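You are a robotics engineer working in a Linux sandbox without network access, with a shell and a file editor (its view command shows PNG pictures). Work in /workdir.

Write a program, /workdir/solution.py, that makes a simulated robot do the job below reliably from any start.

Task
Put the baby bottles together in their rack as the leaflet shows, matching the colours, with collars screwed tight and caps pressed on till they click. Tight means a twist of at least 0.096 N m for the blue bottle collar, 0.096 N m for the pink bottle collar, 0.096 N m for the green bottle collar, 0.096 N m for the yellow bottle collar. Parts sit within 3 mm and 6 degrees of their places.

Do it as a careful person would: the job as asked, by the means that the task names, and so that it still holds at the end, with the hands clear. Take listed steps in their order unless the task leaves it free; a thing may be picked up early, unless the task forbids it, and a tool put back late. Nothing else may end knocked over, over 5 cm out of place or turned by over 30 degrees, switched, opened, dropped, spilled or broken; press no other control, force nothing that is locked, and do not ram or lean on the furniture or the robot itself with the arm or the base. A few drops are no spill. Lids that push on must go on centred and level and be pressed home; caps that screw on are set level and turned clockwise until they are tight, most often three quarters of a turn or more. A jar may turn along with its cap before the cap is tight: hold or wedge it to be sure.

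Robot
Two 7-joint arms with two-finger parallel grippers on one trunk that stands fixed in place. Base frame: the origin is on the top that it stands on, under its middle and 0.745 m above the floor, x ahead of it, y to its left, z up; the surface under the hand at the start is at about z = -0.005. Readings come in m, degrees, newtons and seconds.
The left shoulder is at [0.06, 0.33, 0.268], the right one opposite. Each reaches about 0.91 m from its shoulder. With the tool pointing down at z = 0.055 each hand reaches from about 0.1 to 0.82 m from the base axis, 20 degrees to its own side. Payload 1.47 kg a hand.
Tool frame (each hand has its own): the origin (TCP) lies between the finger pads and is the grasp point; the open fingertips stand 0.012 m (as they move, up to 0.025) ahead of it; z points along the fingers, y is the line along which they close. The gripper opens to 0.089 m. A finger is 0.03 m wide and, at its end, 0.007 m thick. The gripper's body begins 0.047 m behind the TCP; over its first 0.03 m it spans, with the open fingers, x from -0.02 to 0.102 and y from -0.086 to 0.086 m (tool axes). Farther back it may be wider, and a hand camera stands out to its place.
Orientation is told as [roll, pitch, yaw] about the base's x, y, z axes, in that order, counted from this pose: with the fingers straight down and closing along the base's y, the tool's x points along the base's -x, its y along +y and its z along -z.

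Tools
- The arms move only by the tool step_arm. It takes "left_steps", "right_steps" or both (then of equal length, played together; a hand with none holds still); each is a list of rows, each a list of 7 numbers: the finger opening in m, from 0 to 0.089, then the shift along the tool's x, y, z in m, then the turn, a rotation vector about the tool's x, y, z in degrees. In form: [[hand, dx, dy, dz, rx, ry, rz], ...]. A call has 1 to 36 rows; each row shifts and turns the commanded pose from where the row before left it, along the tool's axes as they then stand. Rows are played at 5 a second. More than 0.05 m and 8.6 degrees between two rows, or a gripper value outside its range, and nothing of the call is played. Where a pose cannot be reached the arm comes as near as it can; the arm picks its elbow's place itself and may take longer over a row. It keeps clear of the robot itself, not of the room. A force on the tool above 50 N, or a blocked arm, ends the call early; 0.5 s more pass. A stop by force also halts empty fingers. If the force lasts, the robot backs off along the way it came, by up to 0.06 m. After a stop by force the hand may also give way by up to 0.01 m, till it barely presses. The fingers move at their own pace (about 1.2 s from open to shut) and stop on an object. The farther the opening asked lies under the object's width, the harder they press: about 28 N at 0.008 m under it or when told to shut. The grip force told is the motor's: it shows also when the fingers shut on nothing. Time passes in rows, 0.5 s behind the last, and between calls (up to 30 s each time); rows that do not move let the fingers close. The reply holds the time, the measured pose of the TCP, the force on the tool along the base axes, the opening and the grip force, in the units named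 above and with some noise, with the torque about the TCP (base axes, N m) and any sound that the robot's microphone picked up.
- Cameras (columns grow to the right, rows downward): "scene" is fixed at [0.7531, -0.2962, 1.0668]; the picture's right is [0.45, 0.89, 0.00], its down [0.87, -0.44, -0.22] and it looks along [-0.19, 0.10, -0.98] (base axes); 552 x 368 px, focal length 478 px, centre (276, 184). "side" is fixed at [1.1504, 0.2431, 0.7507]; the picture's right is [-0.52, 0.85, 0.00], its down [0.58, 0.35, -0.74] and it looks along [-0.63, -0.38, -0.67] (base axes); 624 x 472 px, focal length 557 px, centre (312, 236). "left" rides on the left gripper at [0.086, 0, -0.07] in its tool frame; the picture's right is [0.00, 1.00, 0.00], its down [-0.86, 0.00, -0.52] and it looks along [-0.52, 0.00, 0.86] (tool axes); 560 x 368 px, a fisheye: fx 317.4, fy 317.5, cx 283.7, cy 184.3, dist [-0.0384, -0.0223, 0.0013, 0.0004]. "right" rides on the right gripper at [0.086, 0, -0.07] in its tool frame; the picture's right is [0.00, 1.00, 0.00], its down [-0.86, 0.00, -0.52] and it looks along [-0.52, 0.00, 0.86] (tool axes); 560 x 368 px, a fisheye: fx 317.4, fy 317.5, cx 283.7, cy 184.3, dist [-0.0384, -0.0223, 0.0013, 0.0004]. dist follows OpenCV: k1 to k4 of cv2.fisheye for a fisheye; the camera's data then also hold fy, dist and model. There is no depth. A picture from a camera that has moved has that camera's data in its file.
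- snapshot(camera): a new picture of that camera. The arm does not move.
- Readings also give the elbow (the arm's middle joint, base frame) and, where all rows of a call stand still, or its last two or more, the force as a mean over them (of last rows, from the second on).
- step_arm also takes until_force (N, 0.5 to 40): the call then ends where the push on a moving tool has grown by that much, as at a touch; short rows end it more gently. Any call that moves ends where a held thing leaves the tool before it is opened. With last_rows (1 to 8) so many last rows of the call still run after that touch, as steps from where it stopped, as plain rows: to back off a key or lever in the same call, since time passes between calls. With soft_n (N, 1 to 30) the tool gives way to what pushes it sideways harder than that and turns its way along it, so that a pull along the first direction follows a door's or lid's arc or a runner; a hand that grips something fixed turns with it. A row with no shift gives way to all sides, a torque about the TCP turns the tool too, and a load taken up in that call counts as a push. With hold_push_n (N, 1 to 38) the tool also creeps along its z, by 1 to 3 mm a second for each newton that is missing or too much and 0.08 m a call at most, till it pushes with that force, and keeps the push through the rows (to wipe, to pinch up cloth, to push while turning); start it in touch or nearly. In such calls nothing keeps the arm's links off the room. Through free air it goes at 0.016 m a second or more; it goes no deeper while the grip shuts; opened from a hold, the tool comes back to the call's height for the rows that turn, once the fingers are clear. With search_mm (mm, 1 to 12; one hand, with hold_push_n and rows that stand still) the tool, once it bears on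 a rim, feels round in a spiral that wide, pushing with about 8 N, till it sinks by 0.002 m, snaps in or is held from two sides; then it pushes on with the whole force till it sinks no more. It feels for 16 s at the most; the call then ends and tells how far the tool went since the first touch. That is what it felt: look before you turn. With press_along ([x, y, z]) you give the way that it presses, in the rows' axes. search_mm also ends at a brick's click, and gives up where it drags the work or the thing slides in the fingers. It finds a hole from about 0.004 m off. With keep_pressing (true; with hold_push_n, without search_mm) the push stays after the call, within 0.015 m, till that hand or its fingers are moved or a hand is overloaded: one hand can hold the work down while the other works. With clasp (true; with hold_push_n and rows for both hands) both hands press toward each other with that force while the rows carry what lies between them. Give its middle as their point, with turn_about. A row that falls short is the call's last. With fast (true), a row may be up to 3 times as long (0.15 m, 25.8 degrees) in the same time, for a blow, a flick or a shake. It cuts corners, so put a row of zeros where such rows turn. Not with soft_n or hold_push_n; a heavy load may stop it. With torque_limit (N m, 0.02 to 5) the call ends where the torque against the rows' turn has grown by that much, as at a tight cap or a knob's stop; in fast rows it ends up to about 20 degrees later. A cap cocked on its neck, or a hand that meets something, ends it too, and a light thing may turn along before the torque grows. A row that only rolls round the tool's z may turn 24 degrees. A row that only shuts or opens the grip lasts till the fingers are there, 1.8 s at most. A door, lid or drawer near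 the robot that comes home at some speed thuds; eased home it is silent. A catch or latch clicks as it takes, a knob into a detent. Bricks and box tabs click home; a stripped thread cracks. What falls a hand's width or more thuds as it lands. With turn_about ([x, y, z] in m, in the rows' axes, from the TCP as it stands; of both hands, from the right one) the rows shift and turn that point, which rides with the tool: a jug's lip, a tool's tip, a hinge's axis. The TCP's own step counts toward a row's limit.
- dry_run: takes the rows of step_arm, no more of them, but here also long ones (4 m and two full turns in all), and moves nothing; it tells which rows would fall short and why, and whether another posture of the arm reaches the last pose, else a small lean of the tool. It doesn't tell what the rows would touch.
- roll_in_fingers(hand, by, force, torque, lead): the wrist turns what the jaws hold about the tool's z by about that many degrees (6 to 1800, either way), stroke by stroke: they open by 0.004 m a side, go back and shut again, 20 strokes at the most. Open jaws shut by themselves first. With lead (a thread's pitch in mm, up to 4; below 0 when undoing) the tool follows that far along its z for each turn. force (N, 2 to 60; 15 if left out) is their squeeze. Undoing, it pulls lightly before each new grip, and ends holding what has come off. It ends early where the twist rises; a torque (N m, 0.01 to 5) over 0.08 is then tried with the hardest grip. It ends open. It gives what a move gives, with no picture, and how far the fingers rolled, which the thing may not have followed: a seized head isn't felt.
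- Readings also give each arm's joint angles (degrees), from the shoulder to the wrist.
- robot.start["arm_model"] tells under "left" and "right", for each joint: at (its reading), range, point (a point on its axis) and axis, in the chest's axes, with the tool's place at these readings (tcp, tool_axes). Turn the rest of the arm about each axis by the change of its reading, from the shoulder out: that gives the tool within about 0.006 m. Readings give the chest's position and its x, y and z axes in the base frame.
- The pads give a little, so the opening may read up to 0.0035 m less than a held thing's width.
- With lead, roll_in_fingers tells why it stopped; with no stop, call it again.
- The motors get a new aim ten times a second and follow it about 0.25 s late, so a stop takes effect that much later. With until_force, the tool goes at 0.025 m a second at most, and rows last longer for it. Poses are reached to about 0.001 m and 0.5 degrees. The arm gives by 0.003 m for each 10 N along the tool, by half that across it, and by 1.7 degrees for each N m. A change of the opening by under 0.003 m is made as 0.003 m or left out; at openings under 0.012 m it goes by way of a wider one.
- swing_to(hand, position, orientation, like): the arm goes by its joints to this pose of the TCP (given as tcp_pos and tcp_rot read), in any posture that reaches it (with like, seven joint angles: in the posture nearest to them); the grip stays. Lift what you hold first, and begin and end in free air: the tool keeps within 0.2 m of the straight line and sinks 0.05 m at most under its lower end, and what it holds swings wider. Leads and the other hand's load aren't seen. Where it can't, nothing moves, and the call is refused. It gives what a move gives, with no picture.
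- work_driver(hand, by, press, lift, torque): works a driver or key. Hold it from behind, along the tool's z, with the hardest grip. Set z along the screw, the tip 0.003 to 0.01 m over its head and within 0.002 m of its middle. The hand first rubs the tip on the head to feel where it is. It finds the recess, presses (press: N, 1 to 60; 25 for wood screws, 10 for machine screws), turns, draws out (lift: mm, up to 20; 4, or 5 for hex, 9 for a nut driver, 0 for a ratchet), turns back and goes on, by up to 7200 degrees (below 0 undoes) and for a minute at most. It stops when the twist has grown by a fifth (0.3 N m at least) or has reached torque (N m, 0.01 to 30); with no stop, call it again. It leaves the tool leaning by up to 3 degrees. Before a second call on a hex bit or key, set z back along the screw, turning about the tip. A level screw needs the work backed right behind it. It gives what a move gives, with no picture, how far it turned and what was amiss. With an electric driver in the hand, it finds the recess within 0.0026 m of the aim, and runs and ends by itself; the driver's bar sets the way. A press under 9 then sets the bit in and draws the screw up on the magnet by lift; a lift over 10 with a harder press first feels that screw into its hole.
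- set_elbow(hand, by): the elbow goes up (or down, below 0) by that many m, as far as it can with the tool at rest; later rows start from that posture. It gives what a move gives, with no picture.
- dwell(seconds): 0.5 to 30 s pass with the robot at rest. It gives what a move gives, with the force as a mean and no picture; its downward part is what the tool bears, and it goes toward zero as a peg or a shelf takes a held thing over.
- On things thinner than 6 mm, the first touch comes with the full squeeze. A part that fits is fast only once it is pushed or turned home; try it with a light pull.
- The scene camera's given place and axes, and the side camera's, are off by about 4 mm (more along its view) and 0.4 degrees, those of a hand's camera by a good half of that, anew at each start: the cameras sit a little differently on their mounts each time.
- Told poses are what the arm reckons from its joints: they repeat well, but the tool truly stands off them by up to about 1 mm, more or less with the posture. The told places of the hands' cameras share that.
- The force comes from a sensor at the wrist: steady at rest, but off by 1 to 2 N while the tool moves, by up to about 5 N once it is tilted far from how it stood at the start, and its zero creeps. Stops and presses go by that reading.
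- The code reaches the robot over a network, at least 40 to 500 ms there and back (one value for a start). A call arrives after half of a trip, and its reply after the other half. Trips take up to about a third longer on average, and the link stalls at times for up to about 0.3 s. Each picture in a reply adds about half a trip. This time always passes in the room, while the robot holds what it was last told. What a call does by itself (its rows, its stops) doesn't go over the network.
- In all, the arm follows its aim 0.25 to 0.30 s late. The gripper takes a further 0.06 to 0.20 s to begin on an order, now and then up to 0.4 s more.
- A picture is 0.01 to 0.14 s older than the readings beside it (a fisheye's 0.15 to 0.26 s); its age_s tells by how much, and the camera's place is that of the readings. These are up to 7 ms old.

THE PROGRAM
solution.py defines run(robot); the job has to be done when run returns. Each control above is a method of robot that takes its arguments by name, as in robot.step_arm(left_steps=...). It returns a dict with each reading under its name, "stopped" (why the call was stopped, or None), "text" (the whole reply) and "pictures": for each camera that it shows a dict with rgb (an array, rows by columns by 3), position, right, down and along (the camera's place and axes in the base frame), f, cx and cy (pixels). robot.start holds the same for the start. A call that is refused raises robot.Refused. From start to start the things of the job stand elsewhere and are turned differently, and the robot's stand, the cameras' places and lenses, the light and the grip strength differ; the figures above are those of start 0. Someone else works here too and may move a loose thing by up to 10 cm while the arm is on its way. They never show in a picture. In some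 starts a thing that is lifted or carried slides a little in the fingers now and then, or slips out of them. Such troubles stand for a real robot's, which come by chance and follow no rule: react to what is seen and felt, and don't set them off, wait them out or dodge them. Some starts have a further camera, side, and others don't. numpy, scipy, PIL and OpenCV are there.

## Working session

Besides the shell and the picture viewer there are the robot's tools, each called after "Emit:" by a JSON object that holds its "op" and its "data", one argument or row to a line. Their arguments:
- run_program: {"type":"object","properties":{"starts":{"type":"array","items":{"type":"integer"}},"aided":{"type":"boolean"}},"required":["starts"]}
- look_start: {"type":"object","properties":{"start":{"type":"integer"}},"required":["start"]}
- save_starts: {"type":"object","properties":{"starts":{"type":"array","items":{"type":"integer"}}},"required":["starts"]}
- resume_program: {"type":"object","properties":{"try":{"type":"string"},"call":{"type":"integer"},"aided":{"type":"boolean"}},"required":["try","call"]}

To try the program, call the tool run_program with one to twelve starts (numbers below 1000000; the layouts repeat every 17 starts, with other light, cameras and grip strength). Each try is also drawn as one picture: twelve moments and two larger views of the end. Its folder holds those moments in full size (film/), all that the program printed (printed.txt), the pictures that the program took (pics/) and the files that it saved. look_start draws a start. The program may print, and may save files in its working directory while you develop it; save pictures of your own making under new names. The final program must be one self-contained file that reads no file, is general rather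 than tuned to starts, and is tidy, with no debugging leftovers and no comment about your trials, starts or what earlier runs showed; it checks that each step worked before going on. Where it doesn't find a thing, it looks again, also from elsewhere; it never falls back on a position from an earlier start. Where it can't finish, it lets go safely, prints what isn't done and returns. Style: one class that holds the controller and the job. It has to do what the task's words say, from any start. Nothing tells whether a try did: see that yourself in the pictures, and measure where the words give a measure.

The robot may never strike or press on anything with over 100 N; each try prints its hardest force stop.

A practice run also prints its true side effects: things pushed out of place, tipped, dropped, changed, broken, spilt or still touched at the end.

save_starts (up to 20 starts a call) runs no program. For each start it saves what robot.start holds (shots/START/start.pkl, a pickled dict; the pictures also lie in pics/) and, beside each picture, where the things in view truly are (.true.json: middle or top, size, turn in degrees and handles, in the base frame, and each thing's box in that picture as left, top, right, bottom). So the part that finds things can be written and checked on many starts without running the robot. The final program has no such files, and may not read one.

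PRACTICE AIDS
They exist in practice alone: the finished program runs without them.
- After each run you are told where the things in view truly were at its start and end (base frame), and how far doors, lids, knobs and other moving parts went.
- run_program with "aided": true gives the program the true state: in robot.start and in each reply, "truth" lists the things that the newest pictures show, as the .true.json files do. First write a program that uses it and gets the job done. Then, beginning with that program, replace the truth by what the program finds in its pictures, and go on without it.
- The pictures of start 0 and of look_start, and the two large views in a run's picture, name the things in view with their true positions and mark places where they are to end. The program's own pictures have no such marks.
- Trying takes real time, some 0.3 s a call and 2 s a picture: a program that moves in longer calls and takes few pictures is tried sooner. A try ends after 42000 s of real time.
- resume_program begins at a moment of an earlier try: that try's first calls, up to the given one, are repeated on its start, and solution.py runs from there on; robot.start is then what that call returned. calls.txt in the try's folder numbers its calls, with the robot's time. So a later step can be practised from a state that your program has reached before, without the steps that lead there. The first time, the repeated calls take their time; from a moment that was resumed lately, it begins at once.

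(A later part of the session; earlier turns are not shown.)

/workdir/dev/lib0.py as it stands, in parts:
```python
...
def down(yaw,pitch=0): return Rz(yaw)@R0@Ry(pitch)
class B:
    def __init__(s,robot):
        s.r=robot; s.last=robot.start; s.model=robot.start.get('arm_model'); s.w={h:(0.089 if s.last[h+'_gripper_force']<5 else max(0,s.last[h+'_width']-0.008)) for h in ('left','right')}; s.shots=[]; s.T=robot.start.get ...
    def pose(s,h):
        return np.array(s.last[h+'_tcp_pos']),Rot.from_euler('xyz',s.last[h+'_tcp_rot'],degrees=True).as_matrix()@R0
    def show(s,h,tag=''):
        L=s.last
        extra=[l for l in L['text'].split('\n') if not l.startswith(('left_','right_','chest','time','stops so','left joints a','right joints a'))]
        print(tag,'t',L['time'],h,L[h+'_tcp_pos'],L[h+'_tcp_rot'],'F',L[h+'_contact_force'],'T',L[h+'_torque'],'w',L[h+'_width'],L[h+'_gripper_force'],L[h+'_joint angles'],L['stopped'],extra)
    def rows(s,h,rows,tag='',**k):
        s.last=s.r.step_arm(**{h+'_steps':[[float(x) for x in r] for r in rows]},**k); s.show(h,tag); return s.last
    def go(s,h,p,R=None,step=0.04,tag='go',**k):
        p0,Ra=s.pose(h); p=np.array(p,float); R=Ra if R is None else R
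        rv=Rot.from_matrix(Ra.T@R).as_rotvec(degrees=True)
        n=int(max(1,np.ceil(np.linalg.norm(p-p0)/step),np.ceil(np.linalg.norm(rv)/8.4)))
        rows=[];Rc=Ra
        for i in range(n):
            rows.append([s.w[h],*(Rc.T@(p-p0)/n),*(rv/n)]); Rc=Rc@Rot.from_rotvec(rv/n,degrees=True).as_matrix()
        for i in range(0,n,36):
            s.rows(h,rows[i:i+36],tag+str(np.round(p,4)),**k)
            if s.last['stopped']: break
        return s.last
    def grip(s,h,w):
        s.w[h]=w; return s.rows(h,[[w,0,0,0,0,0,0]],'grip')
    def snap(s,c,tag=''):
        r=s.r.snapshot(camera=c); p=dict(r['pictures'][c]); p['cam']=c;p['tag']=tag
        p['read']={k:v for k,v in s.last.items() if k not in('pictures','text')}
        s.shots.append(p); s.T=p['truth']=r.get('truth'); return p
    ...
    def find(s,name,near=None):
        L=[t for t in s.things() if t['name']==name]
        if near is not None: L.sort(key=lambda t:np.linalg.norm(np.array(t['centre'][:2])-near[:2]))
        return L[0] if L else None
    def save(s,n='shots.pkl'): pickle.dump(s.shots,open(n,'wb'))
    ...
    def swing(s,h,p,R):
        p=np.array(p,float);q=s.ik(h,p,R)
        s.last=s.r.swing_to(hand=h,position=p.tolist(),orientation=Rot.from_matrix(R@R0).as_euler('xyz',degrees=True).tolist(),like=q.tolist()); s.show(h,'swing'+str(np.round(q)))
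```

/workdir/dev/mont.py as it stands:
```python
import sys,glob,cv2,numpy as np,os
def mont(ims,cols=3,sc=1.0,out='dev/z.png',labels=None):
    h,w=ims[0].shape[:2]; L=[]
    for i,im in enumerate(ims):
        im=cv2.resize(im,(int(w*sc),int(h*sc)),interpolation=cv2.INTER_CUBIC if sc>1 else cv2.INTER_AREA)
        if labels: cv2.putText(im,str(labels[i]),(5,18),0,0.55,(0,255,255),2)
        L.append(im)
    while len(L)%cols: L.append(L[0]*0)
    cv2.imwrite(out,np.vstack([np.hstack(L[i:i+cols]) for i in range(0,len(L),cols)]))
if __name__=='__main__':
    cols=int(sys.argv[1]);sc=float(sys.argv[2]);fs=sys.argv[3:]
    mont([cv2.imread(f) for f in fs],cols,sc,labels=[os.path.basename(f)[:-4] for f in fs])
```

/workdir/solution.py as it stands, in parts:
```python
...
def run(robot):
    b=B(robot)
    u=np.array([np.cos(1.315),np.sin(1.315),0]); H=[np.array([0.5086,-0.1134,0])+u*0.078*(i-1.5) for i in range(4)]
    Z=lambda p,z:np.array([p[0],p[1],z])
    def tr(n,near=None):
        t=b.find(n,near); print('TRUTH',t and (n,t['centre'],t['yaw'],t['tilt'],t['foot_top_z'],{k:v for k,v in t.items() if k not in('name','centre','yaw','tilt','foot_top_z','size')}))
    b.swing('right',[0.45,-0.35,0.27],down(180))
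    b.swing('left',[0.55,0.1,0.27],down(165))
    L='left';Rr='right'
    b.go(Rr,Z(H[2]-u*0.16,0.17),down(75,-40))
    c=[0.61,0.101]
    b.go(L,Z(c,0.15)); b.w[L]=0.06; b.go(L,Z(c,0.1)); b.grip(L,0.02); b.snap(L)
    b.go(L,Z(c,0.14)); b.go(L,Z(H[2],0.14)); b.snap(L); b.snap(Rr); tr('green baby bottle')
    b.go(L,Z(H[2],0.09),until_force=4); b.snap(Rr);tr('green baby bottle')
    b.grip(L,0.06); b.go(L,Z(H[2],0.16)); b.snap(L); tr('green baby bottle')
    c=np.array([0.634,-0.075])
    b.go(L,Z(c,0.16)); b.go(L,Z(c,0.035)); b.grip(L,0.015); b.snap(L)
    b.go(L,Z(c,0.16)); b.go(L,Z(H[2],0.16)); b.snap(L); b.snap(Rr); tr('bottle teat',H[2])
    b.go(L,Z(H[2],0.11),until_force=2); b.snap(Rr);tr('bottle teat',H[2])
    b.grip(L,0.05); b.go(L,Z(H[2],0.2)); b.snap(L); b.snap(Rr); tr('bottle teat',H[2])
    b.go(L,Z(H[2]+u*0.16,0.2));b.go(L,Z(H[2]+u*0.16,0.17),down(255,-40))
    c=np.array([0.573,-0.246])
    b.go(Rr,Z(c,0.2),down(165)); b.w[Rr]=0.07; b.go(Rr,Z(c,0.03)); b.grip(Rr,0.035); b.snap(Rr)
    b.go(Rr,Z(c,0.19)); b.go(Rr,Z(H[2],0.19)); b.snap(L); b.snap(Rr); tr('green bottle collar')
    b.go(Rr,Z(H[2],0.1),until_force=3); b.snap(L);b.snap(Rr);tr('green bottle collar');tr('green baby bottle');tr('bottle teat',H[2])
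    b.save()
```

View /workdir/dev/z.png

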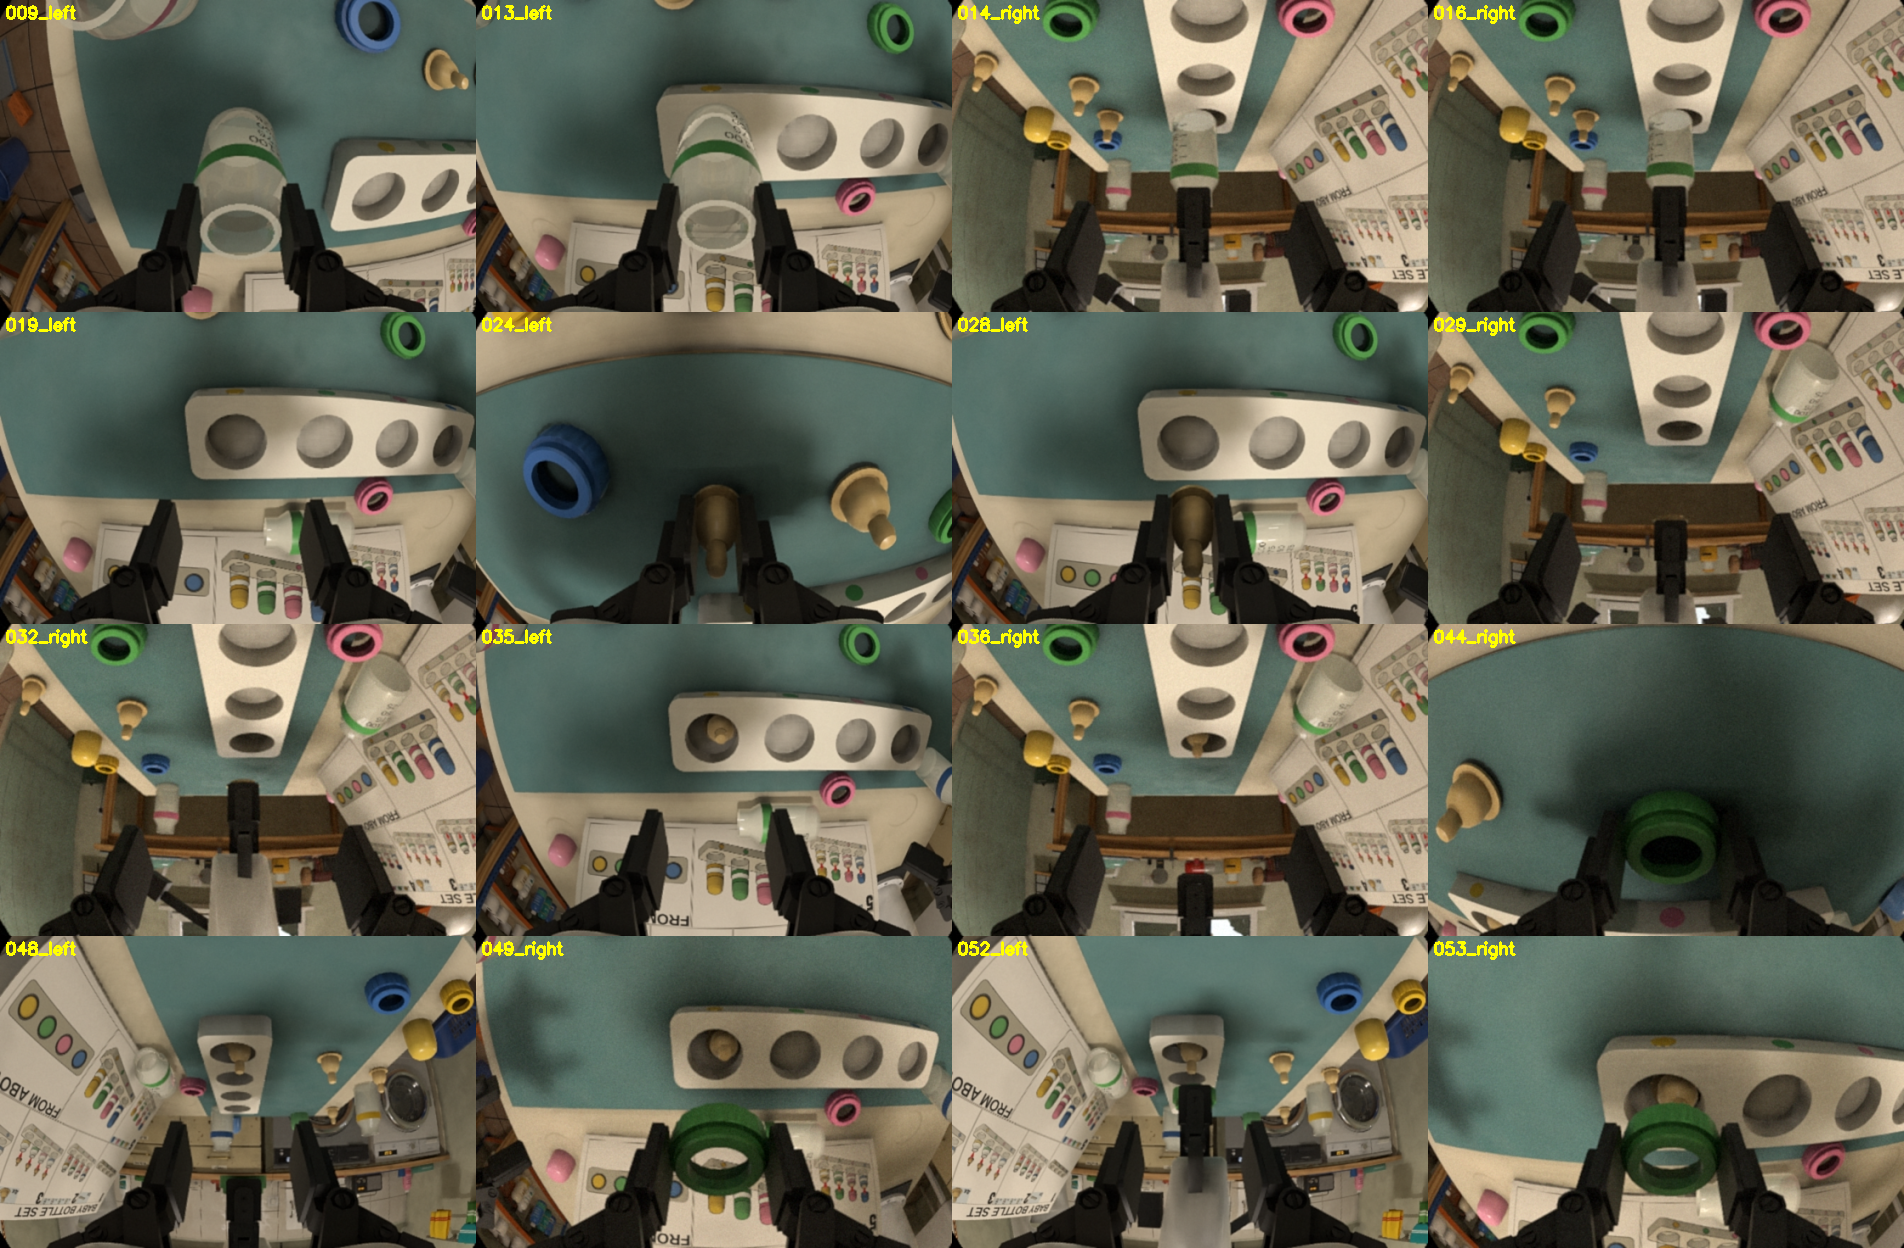

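```bash
cd /workdir; python3 - <<'E'
s=open('dev/lib0.py').read()
s=s.replace("p0,Ra=s.pose(h); p=np.array(p,float)","p0,Ra=s.cmd.get(h) or s.pose(h); p=np.array(p,float)")
s=s.replace("            if s.last['stopped']: break\n        return s.last","            if s.last['stopped']: break\n        s.cmd[h]=None if s.last['stopped'] or 'hold_push_n' in k else (p,R)\n        return s.last")
s=s.replace("s.shots=[];","s.shots=[]; s.cmd={};")
s=s.replace("s.show(h,'swing'+str(np.round(q)))","s.show(h,'swing'+str(np.round(q))); s.cmd[h]=(p,R)")
s+='''
Z=lambda p,z:np.array([p[0],p[1],z])
def tr(b,n,near=None):
    t=b.find(n,near); print('TRUTH',t and (n,t['centre'],t['yaw'],t['tilt'],t['foot_top_z'],{k:v for k,v in t.items() if k not in('name','centre','yaw','tilt','foot_top_z','size')}))
'''
open('dev/lib0.py','w').write(s)
E
cat dev/lib0.py - > solution.py <<'E'
def run(robot):
    b=B(robot)
    u=np.array([np.cos(1.315),np.sin(1.315),0]); H=[np.array([0.5086,-0.1134,0])+u*0.078*(i-1.5) for i in range(4)]
    b.swing('right',[0.45,-0.35,0.27],down(180))
    b.swing('left',[0.55,0.1,0.27],down(165))
    L='left';Rr='right'
    b.go(Rr,Z(H[2]-u*0.15,0.17),down(75,-45))
    c=[0.61,0.101]
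    b.go(L,Z(c,0.15)); b.w[L]=0.07; b.go(L,Z(c,0.085)); b.grip(L,0.04); b.snap(L)
    b.go(L,Z(c,0.13)); b.go(L,Z(H[2],0.13)); b.snap(L); b.snap(Rr); tr(b,'green baby bottle')
    b.go(L,Z(H[2],0.08),until_force=4); b.snap(Rr);tr(b,'green baby bottle')
    b.grip(L,0.06); b.go(L,Z(H[2],0.16)); b.snap(L); b.snap(Rr); tr(b,'green baby bottle')
    c=np.array([0.634,-0.075])
    b.go(L,Z(c,0.16)); b.go(L,Z(c,0.0295)); b.grip(L,0.031); b.snap(L)
    b.go(L,Z(c,0.16)); b.go(L,Z(H[2],0.16)); b.snap(L); b.snap(Rr); tr(b,'bottle teat',H[2])
    b.go(L,Z(H[2],0.12),until_force=2); b.snap(Rr);tr(b,'bottle teat',H[2])
    b.grip(L,0.05); b.go(L,Z(H[2],0.2)); b.snap(L); b.snap(Rr); tr(b,'bottle teat',H[2])
    b.go(L,Z(H[2]+u*0.16,0.2));b.go(L,Z(H[2]+u*0.17,0.17),down(255,-45))
    c=np.array([0.573,-0.246])
    b.go(Rr,Z(c,0.2),down(165)); b.w[Rr]=0.07; b.go(Rr,Z(c,0.03)); b.grip(Rr,0.035); b.snap(Rr)
    b.go(Rr,Z(c,0.19)); b.go(Rr,Z(H[2],0.19)); b.snap(L); b.snap(Rr); tr(b,'green bottle collar')
    b.go(Rr,Z(H[2],0.1),until_force=3); b.snap(L);b.snap(Rr);tr(b,'green bottle collar');tr(b,'green baby bottle');tr(b,'bottle teat',H[2])
    b.rows(Rr,[[0.035,0,0,0,0,0,0]]*2)
    b.save()
E
```

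```text
(no output)
```

Emit:
{"op": "run_program", "data": {
  "starts": [0],
  "aided": true
}}

```text
start 0: the program ran to its end; ended at 60 s after 45 calls; force stops 0; side effects: by collar2 is still touched; picture: runs/006_start0/film.png
truly, at the start (base frame, m): blue baby bottle middle [0.398, -0.36, 0.054], turned -20.0 degrees; bottle teat middle [0.649, -0.471, 0.016], turned -109.0 degrees; pink baby bottle middle [0.729, 0.12, 0.054], turned 67.0 degrees; bottle teat middle [0.624, -0.151, 0.025], turned -141.0 degrees; green baby bottle middle [0.61, 0.101, 0.054], turned 37.0 degrees; bottle teat middle [0.634, -0.075, 0.025], turned -163.0 degrees; yellow baby bottle middle [0.707, -0.321, 0.045], turned -22.0 degrees; bottle teat middle [0.718, -0.241, 0.016], turned 175.0 degrees; blue bottle collar middle [0.679, -0.008, 0.014], turned 168.0 degrees; blue bottle cap middle [0.391, -0.465, 0.023], turned -25.0 degrees; pink bottle collar middle [0.398, -0.201, 0.014], turned -152.0 degrees; pink bottle cap middle [0.389, 0.225, 0.016], turned 108.0 degrees; green bottle collar middle [0.573, -0.246, 0.014], turned -99.0 degrees; green bottle cap middle [0.563, -0.476, 0.025], turned -19.0 degrees; yellow bottle collar middle [0.781, -0.02, 0.005], turned -142.0 degrees; yellow bottle cap middle [0.749, -0.102, 0.016], turned 97.0 degrees
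truly, at the end (base frame, m): blue baby bottle middle [0.398, -0.36, 0.054], turned -20.0 degrees; bottle teat middle [0.649, -0.471, 0.016], turned -109.0 degrees; pink baby bottle middle [0.729, 0.12, 0.054], turned 67.0 degrees; bottle teat middle [0.624, -0.151, 0.025], turned -141.0 degrees; green baby bottle middle [0.519, -0.076, 0.059], turned 36.0 degrees; bottle teat middle [0.518, -0.076, 0.125], turned -166.0 degrees; yellow baby bottle middle [0.707, -0.321, 0.045], turned -22.0 degrees; bottle teat middle [0.718, -0.241, 0.016], turned 175.0 degrees; blue bottle collar middle [0.679, -0.008, 0.014], turned 168.0 degrees; blue bottle cap middle [0.391, -0.465, 0.023], turned -26.0 degrees; pink bottle collar middle [0.398, -0.201, 0.014], turned -152.0 degrees; pink bottle cap middle [0.389, 0.225, 0.016], turned 108.0 degrees; green bottle collar middle [0.519, -0.075, 0.119], turned -99.0 degrees; green bottle cap middle [0.563, -0.476, 0.025], turned -19.0 degrees; yellow bottle collar middle [0.781, -0.02, 0.005], turned -142.0 degrees; yellow bottle cap middle [0.749, -0.102, 0.016], turned 97.0 degrees
0751, 0.199] [0.0, 0.0, 165.0] F [-0.2, 0.3, -0.7] T [-0.04, -0.03, 0.01] w 0.05 0.1 [37.7, 29.2, 5.0, 82.3, -2.6, 68.7, 28.0] None []
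TRUTH ('bottle teat', [0.518, -0.077, 0.125], -165.0, 0, [0.104, 0.146], {})
go[0.559  0.0791 0.2   ] t 41.8 left [0.5588, 0.0798, 0.2] [0.1, 0.0, 165.0] F [-0.1, 0.2, -0.5] T [-0.02, -0.02, 0.0] w 0.05 0.0 [25.4, 18.1, 1.4, 98.5, -0.4, 63.4, 11.9] None []
go[0.5615 0.0888 0.17  ] t 44.9 left [0.5619, 0.0899, 0.1695] [0.0, -44.9, -105.0] F [-0.2, 0.1, 0.0] T [-0.02, -0.02, 0.02] w 0.05 0.0 [11.4, 23.2, -2.0, 103.8, 50.0, 68.4, 58.7] None []
go[ 0.573 -0.246  0.2  ] t 47.9 right [0.5733, -0.2457, 0.2003] [-0.1, 0.0, 165.0] F [-0.1, 0.1, 0.1] T [-0.02, -0.03, 0.0] w 0.0887 0.1 [4.1, 11.0, 5.6, 108.1, -1.1, 61.0, 25.0] None []
go[ 0.573 -0.246  0.03 ] t 49.7 right [0.5737, -0.2461, 0.0306] [-0.1, 0.0, 165.1] F [0.0, -0.1, 0.7] T [0.02, -0.01, 0.0] w 0.07 0.0 [4.9, 26.7, 4.4, 116.8, -3.1, 36.6, 26.3] None []
grip t 51.2 right [0.5731, -0.2461, 0.0301] [-0.1, -0.1, 165.1] F [0.1, -0.3, 0.4] T [0.02, 0.02, 0.0] w 0.0468 27.8 [4.9, 26.7, 4.5, 116.9, -3.1, 36.5, 26.3] None []
go[ 0.573 -0.246  0.19 ] t 53.1 right [0.573, -0.2461, 0.191] [-0.1, 0.0, 165.2] F [0.0, -0.1, 0.1] T [0.03, -0.01, 0.0] w 0.0468 27.8 [4.4, 11.4, 5.2, 109.1, -1.1, 59.5, 24.8] None []
go[ 0.5185 -0.0757  0.19  ] t 54.8 right [0.5183, -0.0759, 0.1906] [0.0, 0.0, 165.1] F [-0.3, -0.1, 0.2] T [0.03, -0.05, 0.01] w 0.0468 28.0 [17.1, 12.5, 12.8, 108.1, -3.2, 59.8, 46.2] None []
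TRUTH ('green bottle collar', [0.518, -0.075, 0.175], -99.0, 0, [0.165, 0.184], {})
go[ 0.5185 -0.0757  0.1   ] t 58.7 right [0.5185, -0.0754, 0.135] [-0.1, 0.0, 165.1] F [-0.6, -0.2, 1.1] T [-0.01, -0.05, 0.0] w 0.0468 27.6 [17.5, 16.6, 12.4, 112.3, -4.4, 51.6, 47.0] stopped in row 3 (right hand): the force on the tool changed by as much as was asked; the commanded pose now lies on the row's line, as far along as the tool got ["stopped in row 3 (right hand): the force on the tool changed by as much as was asked; the commanded pose now lies on the row's line, as far along as the tool got"]
TRUTH ('green bottle collar', [0.518, -0.075, 0.119], -99.0, 0, [0.109, 0.129], {})
TRUTH ('green baby bottle', [0.519, -0.076, 0.059], 36.0, 0, [0.009, 0.108], {})
TRUTH ('bottle teat', [0.518, -0.076, 0.125], -166.0, 0, [0.104, 0.146], {})
 t 60.4 right [0.5185, -0.0754, 0.1352] [-0.1, 0.0, 165.1] F [-0.3, 0.1, -0.1] T [0.0, -0.04, 0.0] w 0.0468 27.9 [17.5, 16.6, 12.4, 112.3, -4.4, 51.6, 47.0] None []
```

```bash
cd /workdir; R=$(ls -d runs/* | tail -1); cut -c1-230 $R/printed.txt ;  python3 dev/mont.py 4 0.85 $(ls $R/pics/*.png | tail -n +6); tail -3 $R/calls.txt
```

```text
swing[ -3. -17.   0. 127.  -0.  70.  -3.] t 3.7 right [0.4502, -0.3496, 0.2702] [0.0, 0.3, 179.9] F [0.8, -0.2, 0.3] T [0.03, 0.1, 0.0] w 0.0887 0.0 [-3.3, -16.8, 0.4, 127.2, 0.2, 69.3, -2.9] None []
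swing[25. 13.  0. 94.  0. 73. 10.] t 7.5 left [0.5501, 0.1003, 0.2697] [0.2, -0.2, 165.2] F [-0.2, -0.1, -0.3] T [0.01, -0.04, 0.0] w 0.0887 0.0 [28.5, 12.7, -3.9, 94.3, 1.1, 73.2, 9.5] None []
go[ 0.4805 -0.2208  0.17  ] t 11.0 right [0.4807, -0.2206, 0.1699] [0.1, -45.2, 75.0] F [-0.5, 0.1, 1.1] T [-0.12, -0.01, -0.05] w 0.0887 0.0 [-3.8, -5.0, 0.8, 141.0, 61.2, 52.5, 58.9] None []
go[0.61  0.101 0.15 ] t 12.6 left [0.6096, 0.1014, 0.1499] [0.1, -0.2, 165.1] F [0.1, 0.2, -0.5] T [-0.03, 0.01, 0.0] w 0.0887 0.0 [22.7, 28.3, -0.2, 91.8, 0.3, 60.2, 7.4] None []
go[0.61  0.101 0.085] t 13.7 left [0.6103, 0.1011, 0.0857] [0.1, -0.1, 165.1] F [0.1, -0.2, 0.9] T [0.02, 0.01, 0.0] w 0.07 0.1 [22.6, 33.1, -0.1, 95.4, 0.2, 51.6, 7.4] None []
grip t 15.2 left [0.6097, 0.1013, 0.0847] [0.1, -0.2, 165.1] F [-0.5, -0.1, -0.2] T [-0.01, -0.05, 0.0] w 0.0497 24.5 [22.6, 33.1, -0.1, 95.5, 0.3, 51.6, 7.4] None []
go[0.61  0.101 0.13 ] t 16.8 left [0.6098, 0.1012, 0.1292] [0.1, -0.2, 165.1] F [0.1, 0.2, -0.7] T [-0.03, 0.03, 0.0] w 0.0497 24.4 [22.5, 29.6, 0.0, 93.2, 0.2, 57.3, 7.5] None []
go[ 0.5185 -0.0757  0.13  ] t 18.6 left [0.5185, -0.0761, 0.1294] [-0.1, -0.1, 165.0] F [-0.1, 0.0, -0.7] T [-0.01, -0.01, 0.0] w 0.0497 24.2 [38.3, 33.0, 4.2, 87.9, -2.7, 59.3, 28.2] None []
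TRUTH ('green baby bottle', [0.519, -0.076, 0.099], 37.0, 0, [0.05, 0.149], {})
go[ 0.5185 -0.0757  0.08  ] t 21.9 left [0.5189, -0.0766, 0.0898] [-0.1, 0.0, 165.0] F [-0.1, 0.2, 0.8] T [-0.02, -0.02, 0.0] w 0.0497 24.4 [38.3, 36.0, 4.1, 89.9, -3.1, 54.3, 28.4] stopped in row 2 (left hand): the force on the t
TRUTH ('green baby bottle', [0.519, -0.077, 0.059], 37.0, 0, [0.009, 0.109], {})
grip t 23.3 left [0.518, -0.0761, 0.0898] [-0.1, -0.1, 165.0] F [-0.1, 0.1, -0.3] T [-0.01, -0.02, 0.0] w 0.0596 0.0 [38.3, 35.8, 4.1, 90.2, -3.1, 54.2, 28.5] None []
go[ 0.5185 -0.0757  0.16  ] t 24.5 left [0.5181, -0.0758, 0.1606] [-0.1, 0.0, 165.0] F [0.1, 0.1, -0.3] T [-0.02, 0.01, -0.01] w 0.0596 0.0 [38.1, 31.0, 4.5, 85.8, -2.7, 63.3, 28.1] None []
TRUTH ('green baby bottle', [0.519, -0.076, 0.059], 36.0, 0, [0.009, 0.108], {})
go[ 0.634 -0.075  0.16 ] t 27.2 left [0.6352, -0.0751, 0.1612] [-0.1, 0.0, 165.0] F [0.0, 0.2, -0.2] T [-0.04, 0.01, 0.0] w 0.0596 0.1 [34.1, 59.0, 3.1, 38.3, -2.7, 82.8, 21.0] None []
go[ 0.634  -0.075   0.0295] t 29.4 left [0.6343, -0.0753, 0.0293] [-0.1, -0.1, 165.0] F [-0.2, 0.4, -0.2] T [-0.05, -0.02, 0.0] w 0.0596 0.1 [33.8, 63.1, 3.0, 52.4, -3.0, 64.6, 21.5] None []
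grip t 30.9 left [0.6343, -0.0757, 0.0296] [-0.1, 0.0, 165.0] F [-0.3, 0.1, 0.4] T [-0.12, -0.01, -0.01] w 0.032 2.9 [33.8, 63.1, 3.0, 52.4, -3.0, 64.6, 21.4] None []
go[ 0.634 -0.075  0.16 ] t 32.7 left [0.6338, -0.0748, 0.1599] [-0.1, -0.1, 165.0] F [-0.2, 0.2, -1.2] T [-0.04, -0.03, 0.0] w 0.032 2.4 [34.1, 58.4, 3.1, 39.6, -2.8, 82.3, 21.1] None []
go[ 0.5185 -0.0757  0.16  ] t 34.0 left [0.5184, -0.0752, 0.1598] [-0.2, 0.2, 165.1] F [0.1, 0.2, 0.1] T [-0.02, 0.03, -0.01] w 0.032 2.2 [38.0, 30.9, 4.6, 86.1, -2.9, 63.0, 28.3] None []
TRUTH ('bottle teat', [0.518, -0.076, 0.156], -163.0, 0, [0.135, 0.177], {})
go[ 0.5185 -0.0757  0.12  ] t 36.9 left [0.5187, -0.0763, 0.134] [0.0, 0.0, 165.0] F [-0.3, -0.1, 1.3] T [-0.1, 0.01, 0.0] w 0.0284 18.6 [37.9, 32.7, 4.7, 87.7, -3.0, 59.7, 28.3] stopped in row 2 (left hand): the force on the tool
TRUTH ('bottle teat', [0.518, -0.076, 0.129], -163.0, 0, [0.108, 0.15], {})
grip t 38.5 left [0.5188, -0.076, 0.1337] [0.0, 0.0, 165.0] F [-0.1, 0.0, -0.4] T [0.0, -0.01, 0.0] w 0.05 0.0 [37.9, 32.7, 4.7, 87.7, -2.9, 59.7, 28.3] None []
go[ 0.5185 -0.0757  0.2   ] t 39.6 left [0.5177, -0.0751, 0.199] [0.0, 0.0, 165.0] F [-0.2, 0.3, -0.7] T [-0.04, -0.03, 0.01] w 0.05 0.1 [37.7, 29.2, 5.0, 82.3, -2.6, 68.7, 28.0] None []
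TRUTH ('bottle teat', [0.518, -0.077, 0.125], -165.0, 0, [0.104, 0.146], {})
go[0.559  0.0791 0.2   ] t 41.8 left [0.5588, 0.0798, 0.2] [0.1, 0.0, 165.0] F [-0.1, 0.2, -0.5] T [-0.02, -0.02, 0.0] w 0.05 0.0 [25.4, 18.1, 1.4, 98.5, -0.4, 63.4, 11.9] None []
go[0.5615 0.0888 0.17  ] t 44.9 left [0.5619, 0.0899, 0.1695] [0.0, -44.9, -105.0] F [-0.2, 0.1, 0.0] T [-0.02, -0.02, 0.02] w 0.05 0.0 [11.4, 23.2, -2.0, 103.8, 50.0, 68.4, 58.7] None []
go[ 0.573 -0.246  0.2  ] t 47.9 right [0.5733, -0.2457, 0.2003] [-0.1, 0.0, 165.0] F [-0.1, 0.1, 0.1] T [-0.02, -0.03, 0.0] w 0.0887 0.1 [4.1, 11.0, 5.6, 108.1, -1.1, 61.0, 25.0] None []
go[ 0.573 -0.246  0.03 ] t 49.7 right [0.5737, -0.2461, 0.0306] [-0.1, 0.0, 165.1] F [0.0, -0.1, 0.7] T [0.02, -0.01, 0.0] w 0.07 0.0 [4.9, 26.7, 4.4, 116.8, -3.1, 36.6, 26.3] None []
grip t 51.2 right [0.5731, -0.2461, 0.0301] [-0.1, -0.1, 165.1] F [0.1, -0.3, 0.4] T [0.02, 0.02, 0.0] w 0.0468 27.8 [4.9, 26.7, 4.5, 116.9, -3.1, 36.5, 26.3] None []
go[ 0.573 -0.246  0.19 ] t 53.1 right [0.573, -0.2461, 0.191] [-0.1, 0.0, 165.2] F [0.0, -0.1, 0.1] T [0.03, -0.01, 0.0] w 0.0468 27.8 [4.4, 11.4, 5.2, 109.1, -1.1, 59.5, 24.8] None []
go[ 0.5185 -0.0757  0.19  ] t 54.8 right [0.5183, -0.0759, 0.1906] [0.0, 0.0, 165.1] F [-0.3, -0.1, 0.2] T [0.03, -0.05, 0.01] w 0.0468 28.0 [17.1, 12.5, 12.8, 108.1, -3.2, 59.8, 46.2] None []
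TRUTH ('green bottle collar', [0.518, -0.075, 0.175], -99.0, 0, [0.165, 0.184], {})
go[ 0.5185 -0.0757  0.1   ] t 58.7 right [0.5185, -0.0754, 0.135] [-0.1, 0.0, 165.1] F [-0.6, -0.2, 1.1] T [-0.01, -0.05, 0.0] w 0.0468 27.6 [17.5, 16.6, 12.4, 112.3, -4.4, 51.6, 47.0] stopped in row 3 (right hand): the force on t
TRUTH ('green bottle collar', [0.518, -0.075, 0.119], -99.0, 0, [0.109, 0.129], {})
TRUTH ('green baby bottle', [0.519, -0.076, 0.059], 36.0, 0, [0.009, 0.108], {})
TRUTH ('bottle teat', [0.518, -0.076, 0.125], -166.0, 0, [0.104, 0.146], {})
 t 60.4 right [0.5185, -0.0754, 0.1352] [-0.1, 0.0, 165.1] F [-0.3, 0.1, -0.1] T [0.0, -0.04, 0.0] w 0.0468 27.9 [17.5, 16.6, 12.4, 112.3, -4.4, 51.6, 47.0] None []
43 58.9 s snapshot
44 59.2 s snapshot
45 60.4 s step_arm
```

View /workdir/dev/z.png

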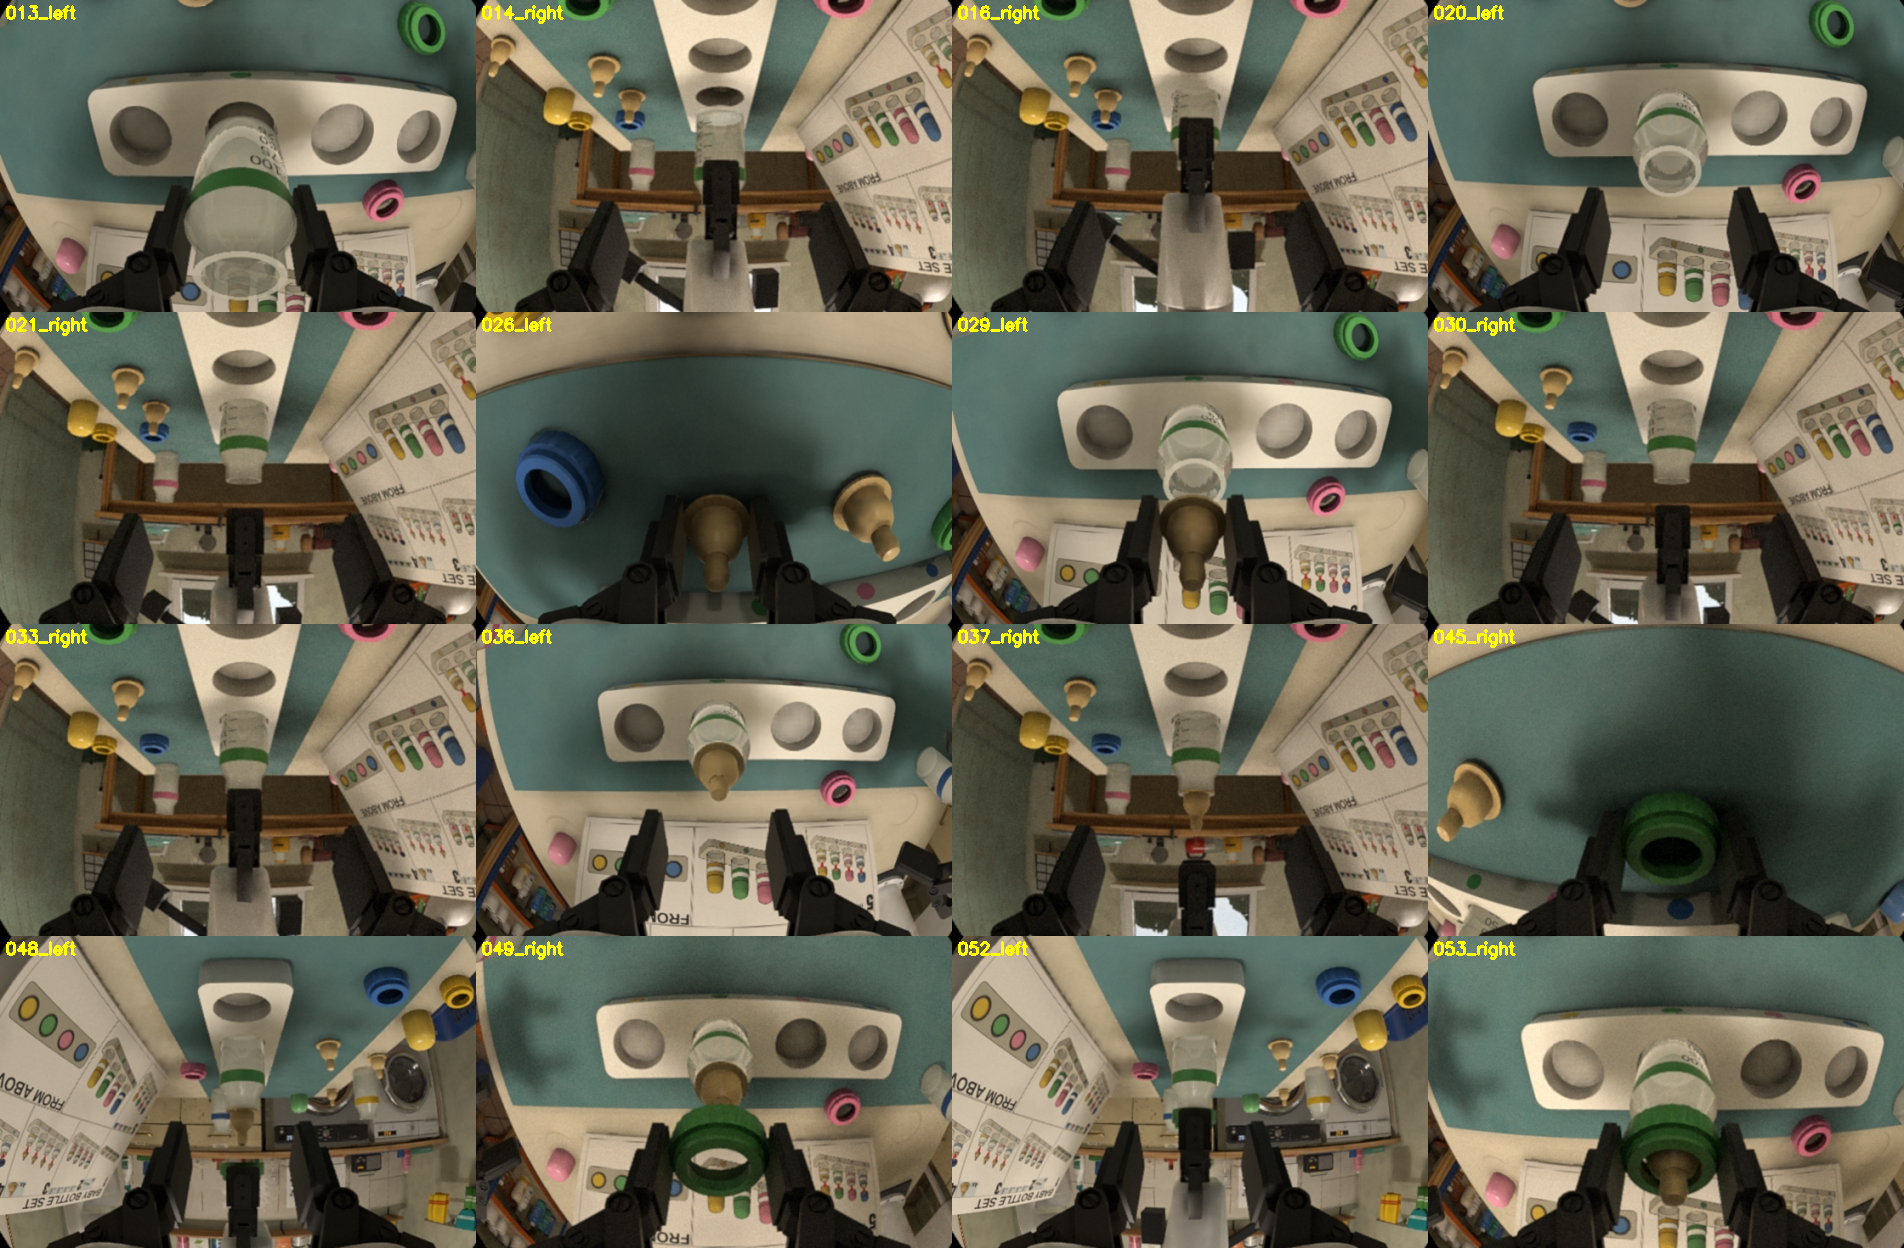

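```bash
cd /workdir; cat dev/lib0.py - > solution.py <<'E'
def run(robot):
    b=B(robot); L='left';Rr='right'
    c=np.array([0.5185,-0.0757])
    def T():
        b.snap(Rr);tr(b,'green bottle collar');tr(b,'green baby bottle');tr(b,'bottle teat',c)
    w=0.035
    b.rows(Rr,[[w,0,0,0,0,0,0]]*5,hold_push_n=5,search_mm=3);T()
    b.rows(Rr,[[w,0,0,0,0,0,0]]*5,hold_push_n=5);T()
    for i in range(7):
        b.rows(Rr,[[w,0,0,0,0,0,6]]*5,hold_push_n=5);T()
    b.save()
E
```

```text
(no output)
```

Emit:
{"op": "resume_program", "data": {
  "try": "006_start0",
  "call": 45,
  "aided": true
}}

```text
start 0: the program ran to its end; ended at 79 s after 18 calls; force stops 0; side effects: by collar2 is still touched; baby bottles leaflet is still touched; picture: runs/007_start0/film.png
truly, at the start (base frame, m): blue baby bottle middle [0.398, -0.36, 0.054], turned -20.0 degrees; bottle teat middle [0.649, -0.471, 0.016], turned -109.0 degrees; pink baby bottle middle [0.729, 0.12, 0.054], turned 67.0 degrees; bottle teat middle [0.624, -0.151, 0.025], turned -141.0 degrees; green baby bottle middle [0.61, 0.101, 0.054], turned 37.0 degrees; bottle teat middle [0.634, -0.075, 0.025], turned -163.0 degrees; yellow baby bottle middle [0.707, -0.321, 0.045], turned -22.0 degrees; bottle teat middle [0.718, -0.241, 0.016], turned 175.0 degrees; blue bottle collar middle [0.679, -0.008, 0.014], turned 168.0 degrees; blue bottle cap middle [0.391, -0.465, 0.023], turned -25.0 degrees; pink bottle collar middle [0.398, -0.201, 0.014], turned -152.0 degrees; pink bottle cap middle [0.389, 0.225, 0.016], turned 108.0 degrees; green bottle collar middle [0.573, -0.246, 0.014], turned -99.0 degrees; green bottle cap middle [0.563, -0.476, 0.025], turned -19.0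 degrees; yellow bottle collar middle [0.781, -0.02, 0.005], turned -142.0 degrees; yellow bottle cap middle [0.749, -0.102, 0.016], turned 97.0 degrees
truly, at the end (base frame, m): blue baby bottle middle [0.398, -0.36, 0.054], turned -20.0 degrees; bottle teat middle [0.649, -0.471, 0.016], turned -109.0 degrees; pink baby bottle middle [0.729, 0.12, 0.054], turned 67.0 degrees; bottle teat middle [0.624, -0.151, 0.025], turned -141.0 degrees; green baby bottle middle [0.521, -0.075, 0.059], turned 30.0 degrees; bottle teat middle [0.522, -0.075, 0.125], turned 178.0 degrees; yellow baby bottle middle [0.707, -0.321, 0.045], turned -22.0 degrees; bottle teat middle [0.718, -0.241, 0.016], turned 175.0 degrees; blue bottle collar middle [0.679, -0.008, 0.014], turned 168.0 degrees; blue bottle cap middle [0.391, -0.465, 0.023], turned -26.0 degrees; pink bottle collar middle [0.398, -0.201, 0.014], turned -152.0 degrees; pink bottle cap middle [0.389, 0.225, 0.016], turned 108.0 degrees; green bottle collar middle [0.522, -0.075, 0.112], turned 87.0 degrees; green bottle cap middle [0.563, -0.476, 0.025], turned -19.0 degrees; yellow bottle collar middle [0.781, -0.02, 0.005], turned -142.0 degrees; yellow bottle cap middle [0.749, -0.102, 0.016], turned 97.0 degrees
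TRUTH ('green baby bottle', [0.521, -0.075, 0.059], 37.0, 0, [0.009, 0.109], {})
TRUTH ('bottle teat', [0.522, -0.075, 0.125], -176.0, 0, [0.104, 0.146], {})
 t 71.7 right [0.5208, -0.0756, 0.1286] [0.0, -0.1, 75.4] F [-1.7, -0.7, 4.0] T [-0.05, 0.12, 0.02] w 0.0464 27.3 [28.6, 17.0, 0.2, 112.4, 0.0, 50.5, 133.5] None []
TRUTH ('green bottle collar', [0.522, -0.075, 0.113], 172.0, 1, [0.103, 0.122], {})
TRUTH ('green baby bottle', [0.521, -0.075, 0.059], 36.0, 1, [0.009, 0.109], {})
TRUTH ('bottle teat', [0.522, -0.074, 0.126], -176.0, 1, [0.104, 0.147], {})
 t 73.7 right [0.5209, -0.0752, 0.1286] [-0.1, -0.4, 45.4] F [-1.6, -0.7, 4.0] T [-0.05, 0.08, 0.02] w 0.0464 27.7 [32.4, 17.0, -3.8, 112.6, 1.4, 50.1, 162.6] None []
TRUTH ('green bottle collar', [0.523, -0.074, 0.113], 142.0, 1, [0.102, 0.123], {})
TRUTH ('green baby bottle', [0.522, -0.075, 0.059], 36.0, 1, [0.009, 0.109], {})
TRUTH ('bottle teat', [0.523, -0.074, 0.126], -176.0, 1, [0.104, 0.147], {})
 t 75.7 right [0.5209, -0.076, 0.1284] [0.1, -0.4, 15.0] F [-1.1, -0.5, 3.8] T [-0.1, -0.02, 0.01] w 0.0464 27.9 [75.6, 25.9, -51.8, 111.7, 25.2, 53.9, 176.5] None []
TRUTH ('green bottle collar', [0.523, -0.075, 0.112], 112.0, 1, [0.102, 0.122], {})
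TRUTH ('green baby bottle', [0.522, -0.075, 0.059], 35.0, 1, [0.009, 0.109], {})
TRUTH ('bottle teat', [0.523, -0.075, 0.126], -177.0, 1, [0.104, 0.147], {})
 t 77.6 right [0.5207, -0.0763, 0.1285] [0.0, -0.5, -11.5] F [-1.2, -1.2, 4.0] T [-0.18, 0.03, 0.01] w 0.0464 28.3 [93.0, 79.1, -98.1, 106.7, 77.2, 94.0, 176.5] None ['right hand out of reach, approached as far as the arm can: row 5 (row 5: joint 7 at its end (1 is at the shoulder); short by 0.0 m and 3.0 degrees)']
TRUTH ('green bottle collar', [0.522, -0.076, 0.112], 86.0, 1, [0.102, 0.122], {})
TRUTH ('green baby bottle', [0.521, -0.076, 0.059], 30.0, 1, [0.009, 0.11], {})
TRUTH ('bottle teat', [0.524, -0.076, 0.126], 178.0, 1, [0.104, 0.147], {})
 t 78.8 right [0.5207, -0.0762, 0.1284] [0.0, -0.4, -11.6] F [-0.9, -0.5, 3.6] T [-0.11, -0.01, 0.0] w 0.0464 28.2 [90.3, 90.6, -105.8, 106.2, 86.1, 104.9, 175.3] None ['right hand out of reach, approached as far as the arm can: row 1 (row 1: joint 7 at its end (1 is at the shoulder); short by 0.0 m and 6.0 degrees)']
TRUTH ('green bottle collar', [0.522, -0.076, 0.112], 86.0, 1, [0.102, 0.122], {})
TRUTH ('green baby bottle', [0.521, -0.076, 0.059], 29.0, 1, [0.009, 0.109], {})
TRUTH ('bottle teat', [0.523, -0.076, 0.126], 177.0, 1, [0.104, 0.147], {})
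```

```bash
cd /workdir; R=$(ls -d runs/* | tail -1); cut -c1-530 $R/printed.txt ; tail -3 $R/calls.txt
```

```text
 t 63.8 right [0.5205, -0.0755, 0.1293] [-0.1, 0.1, 165.1] F [-0.7, 0.0, 0.6] T [0.01, 0.0, 0.0] w 0.0468 28.0 [17.5, 17.2, 12.3, 112.4, -4.6, 50.6, 47.0] stopped in row 5 (right hand): it sank and bears again, or is held from two sides; the commanded pose is now the measured one ['the right tool went since the first touch: [0.0012, -0.0002, -0.0057]', 'stopped in row 5 (right hand): it sank and bears again, or is held from two sides; the commanded pose is now the measured one']
TRUTH ('green bottle collar', [0.52, -0.075, 0.113], -98.0, 0, [0.104, 0.123], {})
TRUTH ('green baby bottle', [0.521, -0.075, 0.059], 37.0, 0, [0.009, 0.109], {})
TRUTH ('bottle teat', [0.521, -0.075, 0.125], -175.0, 0, [0.104, 0.147], {})
 t 65.7 right [0.5212, -0.0756, 0.1293] [-0.2, 0.4, 165.1] F [-0.8, -0.5, 4.7] T [-0.06, 0.0, -0.01] w 0.0468 28.1 [17.6, 17.2, 12.2, 112.6, -4.8, 50.2, 47.2] None []
TRUTH ('green bottle collar', [0.521, -0.075, 0.113], -98.0, 0, [0.104, 0.123], {})
TRUTH ('green baby bottle', [0.521, -0.075, 0.059], 37.0, 0, [0.009, 0.109], {})
TRUTH ('bottle teat', [0.522, -0.075, 0.125], -175.0, 0, [0.104, 0.146], {})
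 t 67.7 right [0.5213, -0.0759, 0.129] [-0.1, 0.3, 135.3] F [-1.1, -0.7, 3.7] T [-0.11, 0.07, 0.02] w 0.0464 27.5 [21.4, 17.1, 8.1, 112.4, -3.4, 50.5, 76.0] None []
TRUTH ('green bottle collar', [0.521, -0.075, 0.113], -128.0, 0, [0.103, 0.123], {})
TRUTH ('green baby bottle', [0.521, -0.075, 0.059], 37.0, 0, [0.009, 0.109], {})
TRUTH ('bottle teat', [0.522, -0.075, 0.125], -175.0, 0, [0.104, 0.147], {})
 t 69.7 right [0.5207, -0.0765, 0.1286] [-0.2, 0.0, 105.2] F [-2.1, -0.7, 4.5] T [-0.14, 0.14, 0.01] w 0.0464 28.0 [25.0, 16.9, 4.1, 112.5, -1.7, 50.4, 104.8] None []
TRUTH ('green bottle collar', [0.521, -0.075, 0.113], -158.0, 0, [0.103, 0.122], {})
TRUTH ('green baby bottle', [0.521, -0.075, 0.059], 37.0, 0, [0.009, 0.109], {})
TRUTH ('bottle teat', [0.522, -0.075, 0.125], -176.0, 0, [0.104, 0.146], {})
 t 71.7 right [0.5208, -0.0756, 0.1286] [0.0, -0.1, 75.4] F [-1.7, -0.7, 4.0] T [-0.05, 0.12, 0.02] w 0.0464 27.3 [28.6, 17.0, 0.2, 112.4, 0.0, 50.5, 133.5] None []
TRUTH ('green bottle collar', [0.522, -0.075, 0.113], 172.0, 1, [0.103, 0.122], {})
TRUTH ('green baby bottle', [0.521, -0.075, 0.059], 36.0, 1, [0.009, 0.109], {})
TRUTH ('bottle teat', [0.522, -0.074, 0.126], -176.0, 1, [0.104, 0.147], {})
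 t 73.7 right [0.5209, -0.0752, 0.1286] [-0.1, -0.4, 45.4] F [-1.6, -0.7, 4.0] T [-0.05, 0.08, 0.02] w 0.0464 27.7 [32.4, 17.0, -3.8, 112.6, 1.4, 50.1, 162.6] None []
TRUTH ('green bottle collar', [0.523, -0.074, 0.113], 142.0, 1, [0.102, 0.123], {})
TRUTH ('green baby bottle', [0.522, -0.075, 0.059], 36.0, 1, [0.009, 0.109], {})
TRUTH ('bottle teat', [0.523, -0.074, 0.126], -176.0, 1, [0.104, 0.147], {})
 t 75.7 right [0.5209, -0.076, 0.1284] [0.1, -0.4, 15.0] F [-1.1, -0.5, 3.8] T [-0.1, -0.02, 0.01] w 0.0464 27.9 [75.6, 25.9, -51.8, 111.7, 25.2, 53.9, 176.5] None []
TRUTH ('green bottle collar', [0.523, -0.075, 0.112], 112.0, 1, [0.102, 0.122], {})
TRUTH ('green baby bottle', [0.522, -0.075, 0.059], 35.0, 1, [0.009, 0.109], {})
TRUTH ('bottle teat', [0.523, -0.075, 0.126], -177.0, 1, [0.104, 0.147], {})
 t 77.6 right [0.5207, -0.0763, 0.1285] [0.0, -0.5, -11.5] F [-1.2, -1.2, 4.0] T [-0.18, 0.03, 0.01] w 0.0464 28.3 [93.0, 79.1, -98.1, 106.7, 77.2, 94.0, 176.5] None ['right hand out of reach, approached as far as the arm can: row 5 (row 5: joint 7 at its end (1 is at the shoulder); short by 0.0 m and 3.0 degrees)']
TRUTH ('green bottle collar', [0.522, -0.076, 0.112], 86.0, 1, [0.102, 0.122], {})
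TRUTH ('green baby bottle', [0.521, -0.076, 0.059], 30.0, 1, [0.009, 0.11], {})
TRUTH ('bottle teat', [0.524, -0.076, 0.126], 178.0, 1, [0.104, 0.147], {})
 t 78.8 right [0.5207, -0.0762, 0.1284] [0.0, -0.4, -11.6] F [-0.9, -0.5, 3.6] T [-0.11, -0.01, 0.0] w 0.0464 28.2 [90.3, 90.6, -105.8, 106.2, 86.1, 104.9, 175.3] None ['right hand out of reach, approached as far as the arm can: row 1 (row 1: joint 7 at its end (1 is at the shoulder); short by 0.0 m and 6.0 degrees)']
TRUTH ('green bottle collar', [0.522, -0.076, 0.112], 86.0, 1, [0.102, 0.122], {})
TRUTH ('green baby bottle', [0.521, -0.076, 0.059], 29.0, 1, [0.009, 0.109], {})
TRUTH ('bottle teat', [0.523, -0.076, 0.126], 177.0, 1, [0.104, 0.147], {})
61 77.8 s snapshot
62 78.8 s step_arm
63 79.0 s snapshot
```

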